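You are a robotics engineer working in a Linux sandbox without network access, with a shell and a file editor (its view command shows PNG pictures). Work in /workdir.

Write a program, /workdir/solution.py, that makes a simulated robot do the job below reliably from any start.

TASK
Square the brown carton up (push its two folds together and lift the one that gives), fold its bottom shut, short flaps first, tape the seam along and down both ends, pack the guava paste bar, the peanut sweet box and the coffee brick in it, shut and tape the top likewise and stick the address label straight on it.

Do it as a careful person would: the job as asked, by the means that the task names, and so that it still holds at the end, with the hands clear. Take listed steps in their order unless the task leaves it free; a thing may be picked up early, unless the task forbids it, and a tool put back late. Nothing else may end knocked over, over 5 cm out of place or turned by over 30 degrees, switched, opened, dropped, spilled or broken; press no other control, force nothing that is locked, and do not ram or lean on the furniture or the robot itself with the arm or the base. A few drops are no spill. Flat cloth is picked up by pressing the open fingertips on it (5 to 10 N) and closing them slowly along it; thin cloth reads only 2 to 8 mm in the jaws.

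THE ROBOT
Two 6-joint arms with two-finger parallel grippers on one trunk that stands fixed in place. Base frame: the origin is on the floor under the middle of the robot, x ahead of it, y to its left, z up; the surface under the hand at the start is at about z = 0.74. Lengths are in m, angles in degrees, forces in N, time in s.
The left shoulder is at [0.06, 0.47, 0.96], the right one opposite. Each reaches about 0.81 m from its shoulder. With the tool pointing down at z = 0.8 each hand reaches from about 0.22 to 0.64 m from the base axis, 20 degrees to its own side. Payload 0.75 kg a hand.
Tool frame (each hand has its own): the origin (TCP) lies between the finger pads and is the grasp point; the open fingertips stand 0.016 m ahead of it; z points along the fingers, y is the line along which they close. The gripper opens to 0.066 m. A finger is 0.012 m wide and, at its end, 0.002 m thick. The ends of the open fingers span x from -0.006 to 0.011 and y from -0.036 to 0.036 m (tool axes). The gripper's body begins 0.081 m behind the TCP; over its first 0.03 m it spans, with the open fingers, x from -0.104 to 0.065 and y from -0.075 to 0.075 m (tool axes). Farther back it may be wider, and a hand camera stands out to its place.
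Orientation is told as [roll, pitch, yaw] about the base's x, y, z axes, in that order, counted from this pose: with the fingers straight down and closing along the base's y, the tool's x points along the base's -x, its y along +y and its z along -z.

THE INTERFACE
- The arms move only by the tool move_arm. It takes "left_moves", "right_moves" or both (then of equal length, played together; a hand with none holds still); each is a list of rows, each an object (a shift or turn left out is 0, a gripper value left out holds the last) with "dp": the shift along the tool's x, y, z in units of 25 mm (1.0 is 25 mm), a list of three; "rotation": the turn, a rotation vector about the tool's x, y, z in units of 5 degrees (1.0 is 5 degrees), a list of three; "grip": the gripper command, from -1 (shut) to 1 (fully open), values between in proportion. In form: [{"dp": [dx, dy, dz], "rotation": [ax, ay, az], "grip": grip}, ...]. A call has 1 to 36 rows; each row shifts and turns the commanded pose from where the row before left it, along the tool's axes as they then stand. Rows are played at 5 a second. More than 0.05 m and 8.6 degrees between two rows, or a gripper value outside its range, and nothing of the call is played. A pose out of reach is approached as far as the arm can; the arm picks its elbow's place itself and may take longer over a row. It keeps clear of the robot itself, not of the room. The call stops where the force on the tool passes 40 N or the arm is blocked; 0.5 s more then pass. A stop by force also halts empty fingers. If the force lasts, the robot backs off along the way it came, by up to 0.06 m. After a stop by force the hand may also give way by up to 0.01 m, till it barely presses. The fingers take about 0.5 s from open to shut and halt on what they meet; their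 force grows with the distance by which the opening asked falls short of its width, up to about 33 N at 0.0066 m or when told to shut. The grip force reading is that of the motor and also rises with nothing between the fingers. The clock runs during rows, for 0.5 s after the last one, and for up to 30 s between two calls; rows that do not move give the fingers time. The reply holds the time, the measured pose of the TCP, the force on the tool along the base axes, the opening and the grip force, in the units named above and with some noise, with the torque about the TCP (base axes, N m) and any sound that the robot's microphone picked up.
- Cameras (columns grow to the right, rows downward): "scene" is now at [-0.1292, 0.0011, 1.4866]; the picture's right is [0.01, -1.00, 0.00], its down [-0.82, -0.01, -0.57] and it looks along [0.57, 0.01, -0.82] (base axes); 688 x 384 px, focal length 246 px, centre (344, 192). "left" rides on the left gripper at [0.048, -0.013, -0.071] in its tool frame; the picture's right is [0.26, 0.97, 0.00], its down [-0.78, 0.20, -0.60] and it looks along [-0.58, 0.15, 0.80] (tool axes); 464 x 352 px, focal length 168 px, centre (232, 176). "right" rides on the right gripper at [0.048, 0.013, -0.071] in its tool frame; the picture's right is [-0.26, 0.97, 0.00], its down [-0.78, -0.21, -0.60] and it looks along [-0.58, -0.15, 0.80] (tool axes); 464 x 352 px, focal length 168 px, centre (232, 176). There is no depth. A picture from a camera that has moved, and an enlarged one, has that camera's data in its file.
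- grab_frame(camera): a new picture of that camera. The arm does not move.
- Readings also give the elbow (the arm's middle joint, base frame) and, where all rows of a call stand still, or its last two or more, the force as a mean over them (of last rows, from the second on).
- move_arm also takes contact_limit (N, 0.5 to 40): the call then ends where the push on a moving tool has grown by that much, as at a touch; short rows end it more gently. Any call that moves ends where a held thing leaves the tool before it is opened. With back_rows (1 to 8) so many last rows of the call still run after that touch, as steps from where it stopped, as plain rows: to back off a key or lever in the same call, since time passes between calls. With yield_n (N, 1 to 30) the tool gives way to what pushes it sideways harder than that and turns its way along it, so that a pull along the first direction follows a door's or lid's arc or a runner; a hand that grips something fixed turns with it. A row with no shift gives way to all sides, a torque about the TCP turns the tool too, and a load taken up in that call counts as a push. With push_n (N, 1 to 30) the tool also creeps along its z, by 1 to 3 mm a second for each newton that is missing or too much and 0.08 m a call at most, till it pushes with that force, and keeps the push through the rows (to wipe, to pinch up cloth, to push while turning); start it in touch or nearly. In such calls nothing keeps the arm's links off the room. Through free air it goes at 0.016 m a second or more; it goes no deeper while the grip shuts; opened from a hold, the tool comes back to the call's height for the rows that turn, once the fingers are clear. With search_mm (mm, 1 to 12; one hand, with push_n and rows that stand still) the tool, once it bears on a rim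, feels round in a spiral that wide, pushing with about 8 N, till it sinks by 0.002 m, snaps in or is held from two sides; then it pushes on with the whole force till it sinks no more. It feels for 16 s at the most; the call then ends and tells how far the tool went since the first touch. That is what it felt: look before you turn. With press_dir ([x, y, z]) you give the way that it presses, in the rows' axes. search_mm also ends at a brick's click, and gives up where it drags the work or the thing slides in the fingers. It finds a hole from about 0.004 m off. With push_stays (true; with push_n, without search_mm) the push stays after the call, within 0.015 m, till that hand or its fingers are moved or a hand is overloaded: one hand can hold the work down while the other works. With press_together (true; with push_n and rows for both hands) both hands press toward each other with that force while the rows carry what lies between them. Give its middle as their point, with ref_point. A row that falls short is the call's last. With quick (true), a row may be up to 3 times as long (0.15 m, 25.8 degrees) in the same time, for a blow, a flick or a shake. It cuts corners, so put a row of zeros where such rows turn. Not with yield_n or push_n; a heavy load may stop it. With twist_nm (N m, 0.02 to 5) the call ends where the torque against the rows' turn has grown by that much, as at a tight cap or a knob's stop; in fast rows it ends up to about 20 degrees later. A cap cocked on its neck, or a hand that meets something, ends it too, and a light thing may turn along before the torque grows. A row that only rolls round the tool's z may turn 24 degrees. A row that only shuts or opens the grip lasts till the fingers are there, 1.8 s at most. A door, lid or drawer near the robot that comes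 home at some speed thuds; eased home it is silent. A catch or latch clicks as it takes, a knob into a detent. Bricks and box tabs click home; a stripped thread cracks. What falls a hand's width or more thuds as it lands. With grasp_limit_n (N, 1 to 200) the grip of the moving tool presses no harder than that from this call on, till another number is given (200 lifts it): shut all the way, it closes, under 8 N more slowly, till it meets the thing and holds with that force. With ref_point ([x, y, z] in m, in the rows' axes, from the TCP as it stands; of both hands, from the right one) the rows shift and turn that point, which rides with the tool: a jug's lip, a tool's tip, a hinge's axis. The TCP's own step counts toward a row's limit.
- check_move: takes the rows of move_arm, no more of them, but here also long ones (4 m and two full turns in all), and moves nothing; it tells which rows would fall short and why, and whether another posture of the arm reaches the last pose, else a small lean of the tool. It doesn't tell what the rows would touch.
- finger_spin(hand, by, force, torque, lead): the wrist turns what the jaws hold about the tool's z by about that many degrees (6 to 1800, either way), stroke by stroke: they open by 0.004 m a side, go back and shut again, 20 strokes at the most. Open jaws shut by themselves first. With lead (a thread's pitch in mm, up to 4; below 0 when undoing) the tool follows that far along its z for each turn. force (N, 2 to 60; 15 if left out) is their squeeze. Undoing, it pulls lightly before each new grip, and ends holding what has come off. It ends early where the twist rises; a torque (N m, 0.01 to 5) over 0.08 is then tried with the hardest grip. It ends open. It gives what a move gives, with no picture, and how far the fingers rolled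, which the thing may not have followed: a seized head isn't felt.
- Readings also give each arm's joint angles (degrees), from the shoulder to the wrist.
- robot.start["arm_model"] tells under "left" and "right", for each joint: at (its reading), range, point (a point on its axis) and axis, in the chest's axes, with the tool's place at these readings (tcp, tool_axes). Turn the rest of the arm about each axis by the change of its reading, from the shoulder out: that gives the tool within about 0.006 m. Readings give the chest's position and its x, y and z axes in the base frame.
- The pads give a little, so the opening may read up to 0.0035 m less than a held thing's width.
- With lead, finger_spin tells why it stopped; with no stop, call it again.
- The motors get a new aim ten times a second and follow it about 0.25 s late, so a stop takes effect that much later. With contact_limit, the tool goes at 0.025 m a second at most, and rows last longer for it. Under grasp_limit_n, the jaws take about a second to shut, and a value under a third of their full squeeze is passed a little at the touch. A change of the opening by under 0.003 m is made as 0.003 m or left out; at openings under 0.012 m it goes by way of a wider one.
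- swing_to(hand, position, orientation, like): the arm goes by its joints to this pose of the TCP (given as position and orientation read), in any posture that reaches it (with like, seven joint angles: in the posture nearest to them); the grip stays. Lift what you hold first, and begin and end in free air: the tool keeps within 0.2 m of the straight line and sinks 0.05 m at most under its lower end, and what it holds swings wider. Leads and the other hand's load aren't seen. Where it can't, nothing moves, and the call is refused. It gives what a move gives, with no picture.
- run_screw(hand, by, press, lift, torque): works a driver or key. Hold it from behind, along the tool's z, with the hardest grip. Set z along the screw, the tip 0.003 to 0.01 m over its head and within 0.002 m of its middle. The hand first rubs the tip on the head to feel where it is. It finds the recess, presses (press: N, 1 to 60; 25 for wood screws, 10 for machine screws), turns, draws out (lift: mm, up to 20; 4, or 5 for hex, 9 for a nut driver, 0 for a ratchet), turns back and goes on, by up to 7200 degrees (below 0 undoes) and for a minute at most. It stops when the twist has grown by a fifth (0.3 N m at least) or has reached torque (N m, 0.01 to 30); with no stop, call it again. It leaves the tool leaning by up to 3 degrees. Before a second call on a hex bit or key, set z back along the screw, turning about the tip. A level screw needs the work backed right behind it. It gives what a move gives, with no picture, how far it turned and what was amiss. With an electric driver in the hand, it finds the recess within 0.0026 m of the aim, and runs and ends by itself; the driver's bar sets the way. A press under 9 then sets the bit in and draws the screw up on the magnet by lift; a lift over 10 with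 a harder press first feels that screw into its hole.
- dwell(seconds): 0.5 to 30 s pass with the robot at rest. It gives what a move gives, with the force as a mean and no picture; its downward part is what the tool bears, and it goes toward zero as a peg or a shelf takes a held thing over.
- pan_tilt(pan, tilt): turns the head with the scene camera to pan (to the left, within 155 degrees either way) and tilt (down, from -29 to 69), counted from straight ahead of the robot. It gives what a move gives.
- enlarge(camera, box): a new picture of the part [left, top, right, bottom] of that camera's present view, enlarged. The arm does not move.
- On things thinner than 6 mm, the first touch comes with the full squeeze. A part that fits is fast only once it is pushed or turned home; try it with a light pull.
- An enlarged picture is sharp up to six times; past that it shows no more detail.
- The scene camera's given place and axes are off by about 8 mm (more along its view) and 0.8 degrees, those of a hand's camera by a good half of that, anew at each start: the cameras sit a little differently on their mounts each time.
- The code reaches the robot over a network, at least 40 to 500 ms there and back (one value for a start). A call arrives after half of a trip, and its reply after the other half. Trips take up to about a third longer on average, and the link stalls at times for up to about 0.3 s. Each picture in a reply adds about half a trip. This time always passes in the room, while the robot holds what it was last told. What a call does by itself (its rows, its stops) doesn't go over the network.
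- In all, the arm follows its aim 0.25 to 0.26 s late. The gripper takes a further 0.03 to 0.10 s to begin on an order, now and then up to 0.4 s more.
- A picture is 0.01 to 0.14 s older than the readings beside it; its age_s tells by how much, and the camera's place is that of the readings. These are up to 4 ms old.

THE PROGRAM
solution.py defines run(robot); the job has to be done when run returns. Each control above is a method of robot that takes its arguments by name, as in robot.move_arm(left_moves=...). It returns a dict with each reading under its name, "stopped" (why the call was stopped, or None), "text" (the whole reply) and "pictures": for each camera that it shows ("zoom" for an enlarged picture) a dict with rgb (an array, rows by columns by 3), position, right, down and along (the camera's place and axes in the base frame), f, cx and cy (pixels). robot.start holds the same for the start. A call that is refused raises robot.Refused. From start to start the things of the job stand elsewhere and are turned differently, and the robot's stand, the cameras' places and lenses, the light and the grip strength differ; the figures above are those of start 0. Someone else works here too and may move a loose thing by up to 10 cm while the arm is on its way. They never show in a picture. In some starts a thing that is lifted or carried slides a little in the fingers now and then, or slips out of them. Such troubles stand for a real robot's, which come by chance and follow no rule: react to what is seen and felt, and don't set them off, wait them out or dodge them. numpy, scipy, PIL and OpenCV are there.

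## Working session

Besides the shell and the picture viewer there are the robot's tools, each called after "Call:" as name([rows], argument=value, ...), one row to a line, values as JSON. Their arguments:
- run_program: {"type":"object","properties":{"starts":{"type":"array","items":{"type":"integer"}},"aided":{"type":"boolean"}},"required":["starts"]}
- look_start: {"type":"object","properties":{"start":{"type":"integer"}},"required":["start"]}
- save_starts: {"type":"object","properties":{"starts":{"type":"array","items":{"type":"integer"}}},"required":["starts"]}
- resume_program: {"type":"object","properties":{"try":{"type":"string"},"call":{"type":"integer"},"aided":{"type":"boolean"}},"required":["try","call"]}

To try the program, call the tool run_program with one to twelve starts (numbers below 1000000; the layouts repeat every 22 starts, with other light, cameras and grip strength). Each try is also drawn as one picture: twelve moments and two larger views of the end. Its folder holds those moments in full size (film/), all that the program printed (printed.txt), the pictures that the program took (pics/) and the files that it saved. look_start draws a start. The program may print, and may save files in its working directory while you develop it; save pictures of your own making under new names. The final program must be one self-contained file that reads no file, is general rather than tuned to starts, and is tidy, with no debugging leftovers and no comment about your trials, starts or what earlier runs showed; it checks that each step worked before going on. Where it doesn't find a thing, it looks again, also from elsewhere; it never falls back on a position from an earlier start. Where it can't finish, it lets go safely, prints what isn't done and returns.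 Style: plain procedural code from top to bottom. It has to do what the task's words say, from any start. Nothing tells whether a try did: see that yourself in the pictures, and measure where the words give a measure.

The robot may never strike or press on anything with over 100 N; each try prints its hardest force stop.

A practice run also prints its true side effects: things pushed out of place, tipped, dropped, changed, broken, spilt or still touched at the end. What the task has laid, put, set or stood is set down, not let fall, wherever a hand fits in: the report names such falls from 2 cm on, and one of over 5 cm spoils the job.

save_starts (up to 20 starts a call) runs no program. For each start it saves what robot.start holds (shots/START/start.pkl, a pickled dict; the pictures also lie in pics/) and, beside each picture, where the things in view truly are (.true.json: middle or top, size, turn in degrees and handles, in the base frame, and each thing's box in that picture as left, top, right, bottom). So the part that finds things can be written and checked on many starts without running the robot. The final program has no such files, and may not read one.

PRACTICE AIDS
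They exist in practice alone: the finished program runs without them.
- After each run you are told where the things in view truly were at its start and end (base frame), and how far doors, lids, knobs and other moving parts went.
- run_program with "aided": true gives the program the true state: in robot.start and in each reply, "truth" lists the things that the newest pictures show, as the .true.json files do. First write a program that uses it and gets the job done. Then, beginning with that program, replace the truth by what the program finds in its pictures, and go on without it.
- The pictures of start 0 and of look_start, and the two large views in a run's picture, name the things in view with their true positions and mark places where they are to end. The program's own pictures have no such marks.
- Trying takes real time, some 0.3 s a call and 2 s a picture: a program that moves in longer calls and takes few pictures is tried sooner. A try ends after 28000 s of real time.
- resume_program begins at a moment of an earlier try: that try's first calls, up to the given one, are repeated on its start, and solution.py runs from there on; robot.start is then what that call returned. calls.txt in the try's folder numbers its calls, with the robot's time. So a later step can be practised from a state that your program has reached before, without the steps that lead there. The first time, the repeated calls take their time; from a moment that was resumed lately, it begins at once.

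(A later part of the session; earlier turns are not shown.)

View /tmp/m.png

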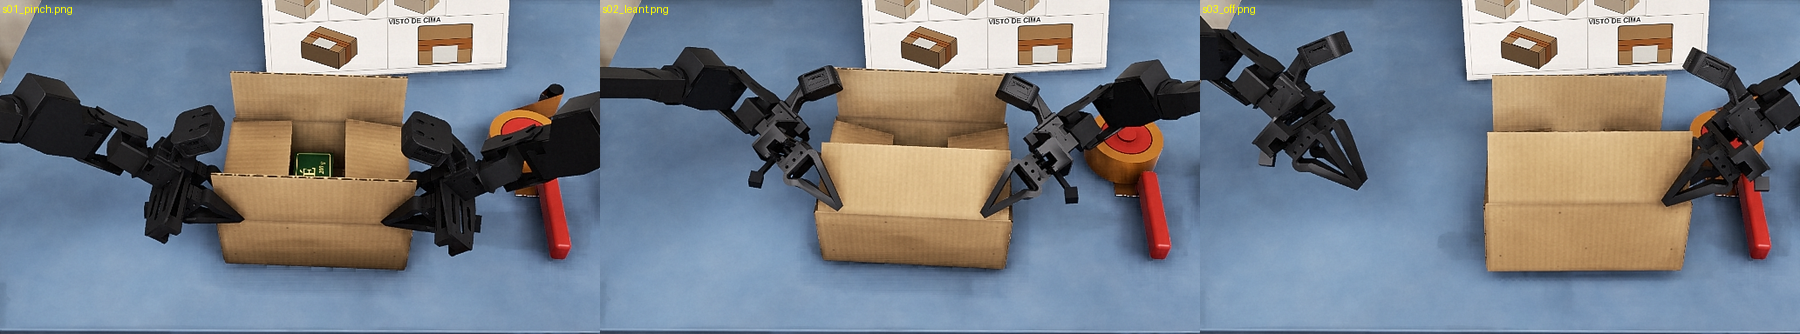

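```bash
cd /workdir/dev; ls
```

```text
core.py
dbg.py
dry.py
e1.py
e10.py
e11.py
e12.py
e13.py
e14.py
e15.py
e16.py
e17.py
e18.py
e19.py
e2.py
e20.py
e21.py
e22.py
e23.py
e24.py
e25.py
e26.py
e27.py
e28.py
e29.py
e3.py
e30.py
e31.py
e4.py
e5.py
e6.py
e7.py
e8.py
e9.py
fit1.py
fit2.py
fit3.py
flap.py
flap_pinch_old.py
flip.py
g1.py
g2.py
g3.py
g4.py
gl.py
k1.py
k2.py
k3.py
k4.py
last.sh
lib0.py
lib1.py
mont.py
pack.py
rect.py
sq.py
tape.py
tr.py
turn.py
```

```bash
cd /workdir/dev; cat core.py; cat dbg.py
```

```text
import re
import numpy as np
import cv2
from scipy.spatial.transform import Rotation as Rot

X, Y, Z = np.eye(3)
DOWN = np.diag([-1.0, 1.0, -1.0])
HANDS = ('left', 'right')
SIDE = {'left': 1, 'right': -1}
SHOULDER = {'left': np.array([0.06, 0.47, 0.96]), 'right': np.array([0.06, -0.47, 0.96])}
TABLE = 0.74
TIP = 0.0155
STIFFNESS = np.array([78.0, 750.0, 700.0, 33.0, 110.0, 8.0])
SENSE = {'left': np.array([-1, 1, 1, -1, 1, -1]), 'right': np.ones(6)}
S = {}


class Trouble(Exception):
    """A step could not be done."""


# ---------------------------------------------------------------- geometry

def V(*a):
    return np.array(a, float)


def unit(v):
    return np.asarray(v, float) / np.linalg.norm(v)


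def rot(axis, deg):
    return cv2.Rodrigues(unit(axis) * np.radians(deg))[0]


def rotvec(R):
    return Rot.from_matrix(R).as_rotvec(degrees=True)


def wrap(a, period=360.0):
    return (a + period / 2) % period - period / 2


def heading(v):
    return np.degrees(np.arctan2(v[1], v[0]))


def along(deg):
    return V(np.cos(np.radians(deg)), np.sin(np.radians(deg)), 0)


def frame(z, y):
    """Tool axes with the fingers along z, closing as nearly as may be along y."""
    z = unit(z)
    y = unit(y - z * (z @ y))
    return np.stack([np.cross(y, z), y, z], 1)


def aim(azimuth, tilt, roll=0.0):
    """Tool axes with the fingers tilted from straight down toward the azimuth."""
    return rot(Z, azimuth) @ rot(Y, -tilt) @ DOWN @ rot(Z, roll)


def tip(p, R):
    """The pose that puts the middle of the fingertips at p."""
    return p - TIP * R[:, 2], R


def between(a, b, t):
    return a[0] + (b[0] - a[0]) * t, a[1] @ Rot.from_rotvec(rotvec(a[1].T @ b[1]) * t, degrees=True).as_matrix()


def forward(h, q):
    """Pose of the TCP at the joint angles q."""
    R, p = rot(Z, q[0]) @ rot(Y, q[1]), SHOULDER[h]
    p = p + R @ V(0.06, 0, 0.3)
    R = R @ rot(Y, q[2])
    p = p + 0.3 * R[:, 2]
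    R = R @ rot(Z, q[3]) @ rot(Y, q[4]) @ rot(Z, q[5])
    return p + 0.2 * R[:, 2], R


def joints(h, pose, near=np.zeros(6)):
    """Joint angles for a pose, with the wrist in the posture nearest to `near`."""
    p, R = pose
    w = p - 0.2 * R[:, 2] - SHOULDER[h]
    d = np.clip(np.linalg.norm(w), 0.05, 0.6055)
    lift = np.degrees(np.arctan2(np.hypot(w[0], w[1]), w[2]))
    upper = lift - np.degrees(np.arccos((0.0036 + d * d) / (0.61188 * d)))
    lower = lift + np.degrees(np.arccos((d * d - 0.0036) / (0.6 * d)))
    M = (rot(Z, heading(w)) @ rot(Y, lower)).T @ R
    bend, a = np.degrees(np.arccos(np.clip(M[2, 2], -1, 1))), heading(M[:, 2])
    if abs(wrap(a - near[3])) > 90:
        a, bend = a + 180, -bend
    a = near[3] + wrap(a - near[3])
    roll = heading(((rot(Z, a) @ rot(Y, bend)).T @ M)[:, 0])
    return V(heading(w), upper - 11.31, lower - upper + 11.31, a, bend, near[5] + wrap(roll - near[5]))


def margin(h, pose, near=np.zeros(6)):
    """Degrees that the tightest joint has to spare at a pose."""
    q = joints(h, pose, near)
    return min(68 - q[1], q[2] - 24, 165 - q[2], 172 - abs(q[3]), 123 - q[4], q[4] + 100, 172 - abs(q[5]))


# ---------------------------------------------------------------- arms

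def take(reply):
    if 'left_position' in reply:
        S['r'] = reply
    note(reply)
    return reply


def now(h):
    r = S['r']
    return V(*r[h + '_position']), Rot.from_euler('xyz', r[h + '_orientation'], degrees=True).as_matrix() @ DOWN


def force(h):
    return V(*S['r'][h + '_force'])


def width(h):
    return S['r'][h + '_gripper_width']


def read_joints(h):
    q = np.delete(S['r'][h + '_joint angles'], 2) * SENSE[h]
    return joints(h, now(h), q)


def torques(h, q, push, point=TIP * Z):
    """Joint torques with which a point that rides with the tool pushes with the given force."""
    R, p, axes, points = np.eye(3), SHOULDER[h], [], []
    for axis, angle, link in zip((Z, Y, Y, Z, Y, Z), q, (0 * Z, V(0.06, 0, 0.3), 0.3 * Z, 0 * Z, 0.2 * Z, point)):
        axes.append(R @ axis)
        points.append(p)
        R = R @ rot(axis, angle)
        p = p + R @ link
    return np.cross(axes, p - np.array(points)) @ push


def give(h, d):
    """How far the fingertips yield along d for each newton."""
    return np.sum(torques(h, S['q'][h], d) ** 2 / STIFFNESS)


def lead(h, q):
    """What the command has to lie beyond the joint angles q, for sag, friction and the push asked."""
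    upper, hand = 0.306 * np.sin(np.radians(q[1] + 11.3)), 0.7 * torques(h, q, -Z)
    hand[1] = 0.15 * forward(h, q)[1][:, 2] @ along(q[0])
    drag = V(0.15, 0.52 + 1.6 * max(upper, 0), 0.52, 0.22, 0.27, 0.25)
    sag = V(0, -0.45 - 3.3 * upper - 1.9 * hand[1], -0.4, -1.6 * hand[3], -0.15 * np.cos(np.radians(q[3])) - 1.6 * hand[4], 0)
    effort = torques(h, q, S['push'][h], S['point'][h]) + torques(h, q, *S['load'][h])
    return drag * S['slip'][h] + sag + S['bias'][h] + np.degrees(effort / STIFFNESS)


def bear(h, weight=0.0, middle=0 * Z, point=TIP * Z):
    """Note what the hand carries, and with which point of that it will push; both in the tool's axes."""
    S['load'][h], S['point'][h] = (weight * Z, middle), point


def adopt(h):
    """Take the place where the hand is for the place where it should be."""
    S['goal'][h], S['q'][h] = now(h), read_joints(h)


def settle(h, push):
    """Start afresh from the readings, knowing only with what force the hand pushes."""
    adopt(h)
    S['push'][h] = push
    S['cmd'][h] = forward(h, S['q'][h] + lead(h, S['q'][h]))[0], S['cmd'][h][1]


def begin(robot):
    S.update(robot=robot, goal={}, q={}, cmd={}, slip={}, bias={}, push={}, point={}, load={}, drifted=set(HANDS))
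    take(robot.start)
    for h in HANDS:
        S['slip'][h], S['bias'][h], S['push'][h] = np.zeros(6), np.zeros(6), np.zeros(3)
        bear(h)
        adopt(h)
        S['cmd'][h] = forward(h, S['q'][h] + lead(h, S['q'][h]))


def commands(paths, push):
    """For each row, the pose to send to each hand, so that it passes its path with the push asked."""
    count = len(next(iter(paths.values())))
    steps = {h: (f - S['push'][h]) / count for h, f in push.items()}
    sent = [{h: S['cmd'][h] for h in paths}]
    for k in range(count):
        row, last = {}, sent[-1]
        for h, path in paths.items():
            q = joints(h, path[k], S['q'][h])
            check_reach(h, path[k], q)
            S['push'][h] = S['push'][h] + steps.get(h, 0)
            S['slip'][h] = np.clip(S['slip'][h] + (q - S['q'][h]) / 0.2, -1, 1)
            S['q'][h], S['goal'][h], row[h] = q, path[k], forward(h, q + lead(h, q))
        n = 1 + int(max(max(np.linalg.norm(row[h][0] - last[h][0]) / 0.048,
                            np.linalg.norm(rotvec(last[h][1].T @ row[h][1])) / 8.4) for h in paths))
        sent += [{h: between(last[h], row[h], (i + 1) / n) for h in paths} for i in range(n)]
    return sent


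def play(paths, grips, push=None, **options):
    """Play poses at five a second, easing over to the push asked. Returns why it was cut short, or None."""
    everything = commands(paths, push or {})
    for first in range(0, len(everything) - 1, 36):
        sent, rows = everything[first:first + 37], {}
        for h in paths:
            rows[h + '_moves'] = [{'dp': (a[h][1].T @ (b[h][0] - a[h][0]) / 0.025).tolist(),
                                   'rotation': (rotvec(a[h][1].T @ b[h][1]) / 5).tolist(),
                                   **({'grip': float(grips[h])} if h in grips else {})} for a, b in zip(sent, sent[1:])]
        reply = take(S['robot'].move_arm(**rows, **options))
        S['cmd'].update(sent[-1])
        why = reply['stopped'] or next((key for key in reply if 'out of reach' in key), None)
        if why or 'push_n' in options:
            S['drifted'] |= set(paths)
        if why:
            said(why)
            row = re.search(r'row (\d+)', why)
            for h in paths:
                adopt(h)
                S['push'][h] = np.zeros(3)
                if not reply['stopped']:
                    S['cmd'][h] = forward(h, S['q'][h] + lead(h, S['q'][h]))
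                elif row and "row's line" in why:
                    k = min(int(row.group(1)), len(sent) - 1)
                    (a, _), (b, R) = sent[k - 1][h], sent[k][h]
                    S['cmd'][h] = a + (b - a) * ((now(h)[0] - a) @ (b - a)) / ((b - a) @ (b - a) + 1e-9), R
                else:
                    S['cmd'][h] = now(h)
            return why
    return None


def move(left=None, right=None, speed=0.18, turn=35, grips=None, hold=0, **options):
    """Move one or both hands in straight lines through a pose or a list of poses."""
    ways = {h: w if isinstance(w, list) else [w] for h, w in zip(HANDS, (left, right)) if w is not None}
    paths, last = {h: [] for h in ways}, dict(S['goal'])
    for k in range(max(len(w) for w in ways.values())):
        goal = {h: w[min(k, len(w) - 1)] for h, w in ways.items()}
        n = max(max(np.linalg.norm(goal[h][0] - last[h][0]) / speed,
                    np.linalg.norm(rotvec(last[h][1].T @ goal[h][1])) / turn) for h in ways)
        n = max(1, int(np.ceil(5 * n - 1e-6)))
        for h in ways:
            paths[h] += [between(last[h], goal[h], (i + 1) / n) for i in range(n)]
        last.update(goal)
    return play({h: paths[h] + [last[h]] * hold for h in ways}, grips or {}, **options)


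def swing(h, pose, near=np.zeros(6)):
    """Go to a pose by the joints, into the wrist posture nearest to `near`."""
    q = joints(h, pose, near)
    S['slip'][h], S['bias'][h], S['push'][h] = np.clip((q - S['q'][h]) / 0.2, -1, 1), np.zeros(6), np.zeros(3)
    p, R = forward(h, q + lead(h, q))
    reply = take(S['robot'].swing_to(hand=h, position=p.tolist(), like=np.insert(q * SENSE[h], 2, 0).tolist(),
                                     orientation=Rot.from_matrix(R @ DOWN).as_euler('xyz', degrees=True).tolist()))
    S['goal'][h], S['q'][h], S['cmd'][h] = pose, q, (p, R)
    S['drifted'].discard(h)
    if reply['stopped']:
        raise Trouble('the %s arm met something' % h)


def go(h, way, grip=None, push=None, **options):
    return move(**{h: way}, grips=None if grip is None else {h: grip}, push=None if push is None else {h: push}, **options)


def shift(h, d, **options):
    return go(h, (S['goal'][h][0] + d, S['goal'][h][1]), **options)


def grip(h, value, **options):
    return play({h: [S['goal'][h]]}, {h: value}, **options)


def touch(h, d, limit=9):
    """Move on along d until something is felt. Returns whether it was."""
    return shift(h, d, speed=0.02, contact_limit=limit) is not None


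def learn(*hands):
    """In free air: learn by how much the joints miss their aim, and allow for it from now on."""
    for h in hands:
        p, R = now(h)
        if h in S['drifted']:
            S['drifted'].discard(h)
            S['cmd'][h], p = (S['cmd'][h][0] - lag(h), S['cmd'][h][1]), S['goal'][h][0]
        miss = S['q'][h] - joints(h, (p, R), S['q'][h])
        if abs(S['q'][h][4]) < 15:
            miss[5], miss[3] = miss[5] + miss[3], 0
        S['bias'][h] = np.clip(S['bias'][h] + miss, -5, 5)


def arrive(*hands, within=0.003):
    """In free air: make good what the hands still miss of their aim."""
    for _ in range(3):
        if max(np.linalg.norm(lag(h)) for h in hands) < within:
            return
        learn(*hands)
        move(**{h: S['goal'][h] for h in hands}, hold=1)


def lag(h):
    """From where the hand is to where it should be."""
    return S['goal'][h][0] - now(h)[0]


# ---------------------------------------------------------------- cameras

def project(P, p):
    d = np.asarray(p, float) - P['position']
    z = d @ P['along']
    return np.stack([P['cx'] + P['f'] * (d @ P['right']) / z, P['cy'] + P['f'] * (d @ P['down']) / z], -1)


def picture(camera):
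    return take(S['robot'].grab_frame(camera=camera))['pictures'][camera]


def zoom(camera, P, p, times):
    """An enlarged picture round the point p; P is the camera's whole view."""
    size = V(*P['rgb'].shape[1::-1])
    half = size / times / 2
    c = np.clip(project(P, p), half, size - half)
    return take(S['robot'].enlarge(camera=camera, box=[*map(float, c - half), *map(float, c + half)]))['pictures']['zoom']

import json
np.set_printoptions(precision=4, suppress=True, linewidth=200)
T = {}
HEARD=[]
def heard():
    h=','.join(HEARD); HEARD.clear(); return h and 'HEARD '+h
def note(r):
    if r.get('heard'): HEARD.append(r['heard'])
    for t in r.get('truth', []): T[t['name'].replace('brown carton ', '')] = dict(t, at=S['r']['clock'])
DRY=False
def expect(f):
    if not f(): raise SystemExit('expect')
def said(why):
    if 'reach' in why: print([(k,v) for k,v in S['r'].items() if 'reach' in k]); raise SystemExit('reach')
    S['stops'] = S.get('stops', 0) + ('40 N' in why or 'reach' in why or 'blocked' in why or 'passed its' in why)
    if S['stops'] > 3: raise SystemExit('too many stops')
    if 'touch' not in why and 'grown' not in why and 'changed' not in why: print('  stop:', re.sub(r'stopped in |the force on the tool |; the commanded.*| by as much as was asked|\(the readings.*?\)', '', why))
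def check_reach(h, pose, q):
    if margin(h, pose, q) < -3 and S.get('warned') != S['r']['clock']: print('  !reach', h, pose[0], q.round()); S['warned'] = S['r']['clock']
def snap(name, p=(0.42, 0.03, 0.85), k=3, cam='scene'):
    if cam == 'scene' and 'P' not in S: S['P'] = picture(cam)
    P = picture(cam) if k == 1 else zoom(cam, S['P'] if cam == 'scene' else picture(cam), p, k)
    keep(name, P); return P
def plain(v):
    if isinstance(v, dict): return {k: plain(x) for k, x in v.items()}
    if isinstance(v, (list, tuple)): return [plain(x) for x in v]
    return v.tolist() if isinstance(v, (np.ndarray, np.generic)) else v
def keep(name, P, **extra):
    S['n'] = S.get('n', 0) + 1
    cv2.imwrite('s%02d_%s.png' % (S['n'], name), P['rgb'][..., ::-1])
    json.dump(plain({k: v for k, v in P.items() if k != 'rgb'} | {'truth': T, 'extra': extra, 'r': {k: v for k, v in S['r'].items() if k.startswith(('left', 'right', 'clock'))}}), open('s%02d_%s.json' % (S['n'], name), 'w'))
def sh(tag, *hs, a=False):
    t = ' '.join('|%s %s lag %s F%s' % (h[0], ' '.join('%.0f' % (1000*x) for x in now(h)[0]), ','.join('%.0f' % (1000*x) for x in lag(h)), ','.join('%.0f' % x for x in force(h))) + (' w%.1f' % (1000*width(h)) if 0.001 < width(h) < 0.064 else '') for h in hs)
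    print('%s %.0fs %s %s %s' % (tag, S['r']['clock'], t, angles() if a else '', heard()))
def angles():
    if not T: return ''
    return ' '.join('%s=%.0f' % (''.join(w[0] for w in k.split()), t['now']) for k, t in sorted(T.items(), key=lambda kv: kv[0].split()[::-1]) if 'now' in t and t['at'] == S['r']['clock'] and abs(t['now']) > 2.5 and abs(t['now']-90) > 1.1 and k not in ('back wall','right wall')) + ''.join(' %s%s %s' % (k[:2], [round(1000*x) for x in T[k].get('top', T[k].get('centre'))], T[k].get('yaw','')) for k in ([k for k in ('inside','brown carton','back wall') if k in T and T[k]['at'] == S['r']['clock']][:1]))
def lowest(h):
    p, R = now(h); w = width(h) / 2 + 0.002
    return min((p + R @ V(x, y, TIP))[2] for x in (-0.006, 0.006) for y in (-w, w))
LOG = []
def rec(tag=''):
    LOG.append(plain({'tag': tag, **{h: {'qc': joints(h, S['cmd'][h], S['q'][h]), 'qg': S['q'][h], 'qm': joints(h, now(h), S['q'][h]), 'w': S['r'][h + '_force'] + S['r'][h + '_moment']} for h in HANDS}}))
    json.dump(LOG, open('log.json', 'w'))
def carton_truth():
    u = along(T['inside']['yaw'] + 90)
    return V(*T['inside']['top'][:2], 0.74) + 0.045 * u, u, np.cross(Z, u)
def run(robot):
    import traceback
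    begin(robot)
    try: main(robot)
    except BaseException as e:
        print('ABORT', repr(e), [ (f.name,f.lineno) for f in traceback.extract_tb(e.__traceback__)][1:])
def box_truth(default):
    if DRY: return default
    picture('scene'); t=T['brown carton'] if T['brown carton']['at']==S['r']['clock'] else None
    ts=[T[k] for k in ('left wall','right wall','back wall') if k in T and T[k]['at']==S['r']['clock']]
    if t is None:
        a=[T[k] for k in ('left wall','right wall')]; m=(V(*a[0]['centre'])+V(*a[1]['centre']))/2; return V(m[0],m[1],TABLE), wrap(heading(V(*a[0]['centre'])-m)-90,180)
    yaw=wrap(t['yaw']+90-45,180)+45; c=V(*t['centre']); n=along(yaw)*np.sign((V(*ts[0]['centre'])-c)@along(yaw))
    return V(*(c+0.0867*n)[:2],TABLE), yaw
def gun_truth():
    if DRY: return (V(0.495,-0.309,0.769),rot(Z,-5))
    for cam in ('scene','right','left'):
        picture(cam); t=T.get('red tape gun')
        if t and t['at']==S['r']['clock']: break
    else: print('  gun unseen')
    c=V(*t['centre'])
    if t['tilt']<2: return c, rot(Z,t['yaw'])
    from scipy.optimize import least_squares
    G0=now('right')[1]@S['gun'][1]
    def res(v):
        G=Rot.from_rotvec(v).as_matrix()@G0
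        return np.r_[(G@V(-0.0954,-0.0173,0)-(V(*t['handles'][0])-c))/0.001,(np.degrees(np.arccos(G[2,2]))-t['tilt'])/0.5,wrap(heading(G[:,0])-t['yaw'])*np.hypot(*G[:2,0])/0.5]
    return c, Rot.from_rotvec(least_squares(res,np.zeros(3)).x).as_matrix()@G0
def gun_fix():
    if DRY: return
    c,G=gun_truth(); p,R=now('right'); old=S['gun']
    S['gun']=(R.T@(c+G@ROLLER-p),R.T@G); bear('right',4.5,S['load']['right'][1],S['gun'][0]); print('  gunfix',(1000*(S['gun'][0]-old[0])).round(),rotvec(old[1].T@S['gun'][1]).round())
def gs(tag,m,yaw):
    if DRY: return
    c,G=gun_truth(); r=c+G@ROLLER-m; t=along(yaw+90); p,R=now('right')
    print('%s %.0fs roller t%.0f n%.0f z%.0f psi%.0f axis%s slip%s F%s w%.1f %s %s'%(tag,S['r']['clock'],1000*r@t,1000*r@along(yaw),1000*r[2],np.degrees(np.arctan2(-G[:,0]@t,-G[2,0])),np.degrees(V(G[:,2]@t,G[2,2])).round(),rotvec(S['gun'][1].T@R.T@G).round(),V(force('right')@t,force('right')@along(yaw),force('right')[2]).round(),1000*width('right'),angles(),heard()))
def item(tag):
    if DRY: return
    picture('left'); m,y=box_truth(None); g=T[S['item']]; sh(tag,'left',a=False); print('     box',(1000*m[:2]).round(),y,'item',((V(*g['centre'])-m)@rot(Z,y)*1000).round(),round(wrap(g['yaw']-y,180)),'tilt',g['tilt'],angles().split(' br')[0].split(' in')[0])
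```

```bash
cd /workdir/dev; cat flap.py; cat e31.py
```

```text
# ---------------------------------------------------------------- flaps

def poke(p, azimuth, tilt, roll=0.0):
    return tip(p, aim(azimuth, tilt, roll))


def back(pose, d):
    return pose[0] - d * pose[1][:, 2], pose[1]


def press(h, newtons, hold=8, way=-Z):
    """Lean on what is under the fingertips, and go on leaning."""
    go(h, S['goal'][h], push_n=newtons, press_dir=list(S['goal'][h][1].T @ way), push_stays=True, hold=hold)
    settle(h, newtons * way)


def fold_short(m, yaw, rim):
    """Fold both short flaps in at once, so far that they stay down. m is the middle of the carton on the table."""
    left = along(yaw + 90)
    def hands(angle, lift=0.0):
        a = np.radians(angle)
        e, z = 0.122 - 0.048 * np.sin(a) + 0.005 * np.cos(a), rim - 0.003 + 0.048 * np.cos(a) + 0.005 * np.sin(a) + lift
        return {h: poke(m + side * e * left + z * Z, yaw - side * 90, np.interp(angle, (0, 90, 135), (55, 38, 29))) for h, side in zip(HANDS, (1, -1))}
    def way(*angles):
        return {h: [hands(a)[h] for a in angles] for h in HANDS}
    move(**hands(-40, 0.03), grips=dict.fromkeys(HANDS, -1))
    move(**hands(-18), speed=0.05)
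    learn(*HANDS)
    move(**way(0, 15, 30, 45), speed=0.06, push={'left': -3 * left - 2 * Z, 'right': 3 * left - 2 * Z})
    move(**way(60, 75, 90, 105), speed=0.06, push=dict.fromkeys(HANDS, -5 * Z))
    move(**way(120, 138), speed=0.05, push={'left': 4 * left - 5 * Z, 'right': -4 * left - 5 * Z}, hold=30); sh('short',*HANDS,a=True)
    move(**way(120, 100, 80), speed=0.08, push=dict.fromkeys(HANDS, 0 * Z))


def carry(start, end, height):
    """Slide and turn the standing carton, with open jaws round two opposite corners."""
    def hands(t, out=0.004):
        m, yaw = (a + (b - a) * t for a, b in zip(start, end))
        poses = {}
        for h, side, azimuth, tilt in (('left', 1, 243 + 0.8 * yaw, 56), ('right', -1, 63 + 0.7 * yaw, 50)):
            n, e = side * along(yaw), side * along(yaw + 90)
            y = along(azimuth + 90)
            p = m + (0.0885 + out) * n + (0.1235 + out) * e - 0.033 * (abs(y @ n) * n + abs(y @ e) * e)
            poses[h] = poke(p + height * Z, azimuth, tilt)
        return poses
    move(**{h: [back(p, d) for d in (0.09, 0.02)] for h, p in hands(0, 0.01).items()}, grips={'left': 1, 'right': 1})
    move(**hands(0, 0.01), speed=0.05); learn(*HANDS)
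    move(**{h: [hands(t)[h] for t in np.linspace(0, 1, 7)] for h in HANDS}, speed=0.06, hold=1); sh('carried',*HANDS,a=True); arrive(*HANDS); sh('arrived',*HANDS,a=True); snap('carried')
    move(**{h: back(p, 0.09) for h, p in hands(1, 0.01).items()})


def fold_long(m, yaw, rim):
    """Fold both long flaps in at once, pushing as hard as it takes."""
    def normal(h, angle):
        return rot(along(yaw + 90), -SIDE[h] * angle) @ (-SIDE[h] * along(yaw))
    def hands(angle, out=0.0):
        poses = {}
        for h, azimuth in (('left', -100), ('right', 88)):
            r = np.interp(angle, (45, 90), (0.073, 0.062)) * (rot(along(yaw + 90), -SIDE[h] * angle) @ Z)
            poses[h] = poke(m + SIDE[h] * 0.087 * along(yaw) + rim * Z + r - (0.005 + out) * normal(h, angle), azimuth, 55)
        return poses
    move(**hands(0, 0.04), grips=dict.fromkeys(HANDS, -1))
    move(**hands(0, 0.015), speed=0.05)
    learn(*HANDS)
    f = 4
    for angle in (12, 22, 30, 38, 48, 60, 75, 90):
        for _ in range(4):
            move(**hands(angle), speed=0.03, hold=1, push={h: f * normal(h, angle) for h in HANDS}); sh('fold%d f%.0f'%(angle,f),*HANDS,a=True)
            short = sum(lag(h) @ normal(h, angle) for h in HANDS)
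            f = np.clip(f + np.clip(short / sum(give(h, normal(h, angle)) for h in HANDS), -3, 4), 3, 20)
            if short < 0.012:
                break
        else:
            raise Trouble('the long flaps are stuck')
    snap('long',m+rim*Z,4)
    take(S['robot'].dwell(seconds=6))
    move(**{h: [hands(a)[h] for a in (75, 60, 45, 30)] for h in HANDS}, speed=0.06, push=dict.fromkeys(HANDS, 0 * Z)); sh('back',*HANDS,a=True); snap('back',m+rim*Z,4)


def start_long(m, yaw, rim):
    """Pinch the near long flap at both ends, with the inner fingers holding the short flaps down, and bend it over them."""
    def hands(lean, inset=0.083, up=0.0):
        return {h: tip(m - 0.0867 * along(yaw) + SIDE[h] * inset * along(yaw + 90) + (rim + 0.001 + up) * Z,
                       rot(along(yaw + 90), lean) @ aim(yaw - SIDE[h] * 90, 45)) for h in HANDS}
    def way(*steps):
        return {h: [hands(*s)[h] for s in steps] for h in HANDS}
    move(**{h: back(S['goal'][h], 0.11) for h in HANDS})
    move(**hands(0, 0.15, 0.06), grips=dict.fromkeys(HANDS, 0.3))
    move(**hands(0, 0.092, 0.025), speed=0.06); learn(*HANDS)
    move(**hands(0, 0.085, 0.016), grips=dict.fromkeys(HANDS, -0.65), speed=0.03, hold=2); sh('fork',*HANDS,a=True)
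    move(**hands(0), speed=0.03, push=dict.fromkeys(HANDS, -4 * Z)); sh('down',*HANDS,a=True)
    move(**hands(0), grips=dict.fromkeys(HANDS, -1), hold=3); sh('pinch',*HANDS,a=True); snap('pinch')
    for a in (20,40,58):
        move(**hands(a), turn=20, push=dict.fromkeys(HANDS, -4 * Z * (a<50))); sh('lean%d'%a,*HANDS,a=True)
    snap('leant')
    take(S['robot'].dwell(seconds=5))
    move(**hands(32, 0.083, 0.004), turn=25); sh('back',*HANDS,a=True)
    move(**hands(32, 0.09, 0.012), grips=dict.fromkeys(HANDS, -0.4), speed=0.02, hold=2)
    move(**hands(32, 0.17, 0.06), speed=0.1); sh('off',*HANDS,a=True); snap('off')
def main(robot):
    m,yaw=box_truth((V(0.423,0.01,0.74),-3))
    if DRY:
        for h in HANDS: swing(h,poke(m+V(0,SIDE[h]*0.08,0.13),-90*SIDE[h],43))
    start_long(m,yaw,0.1025)
```

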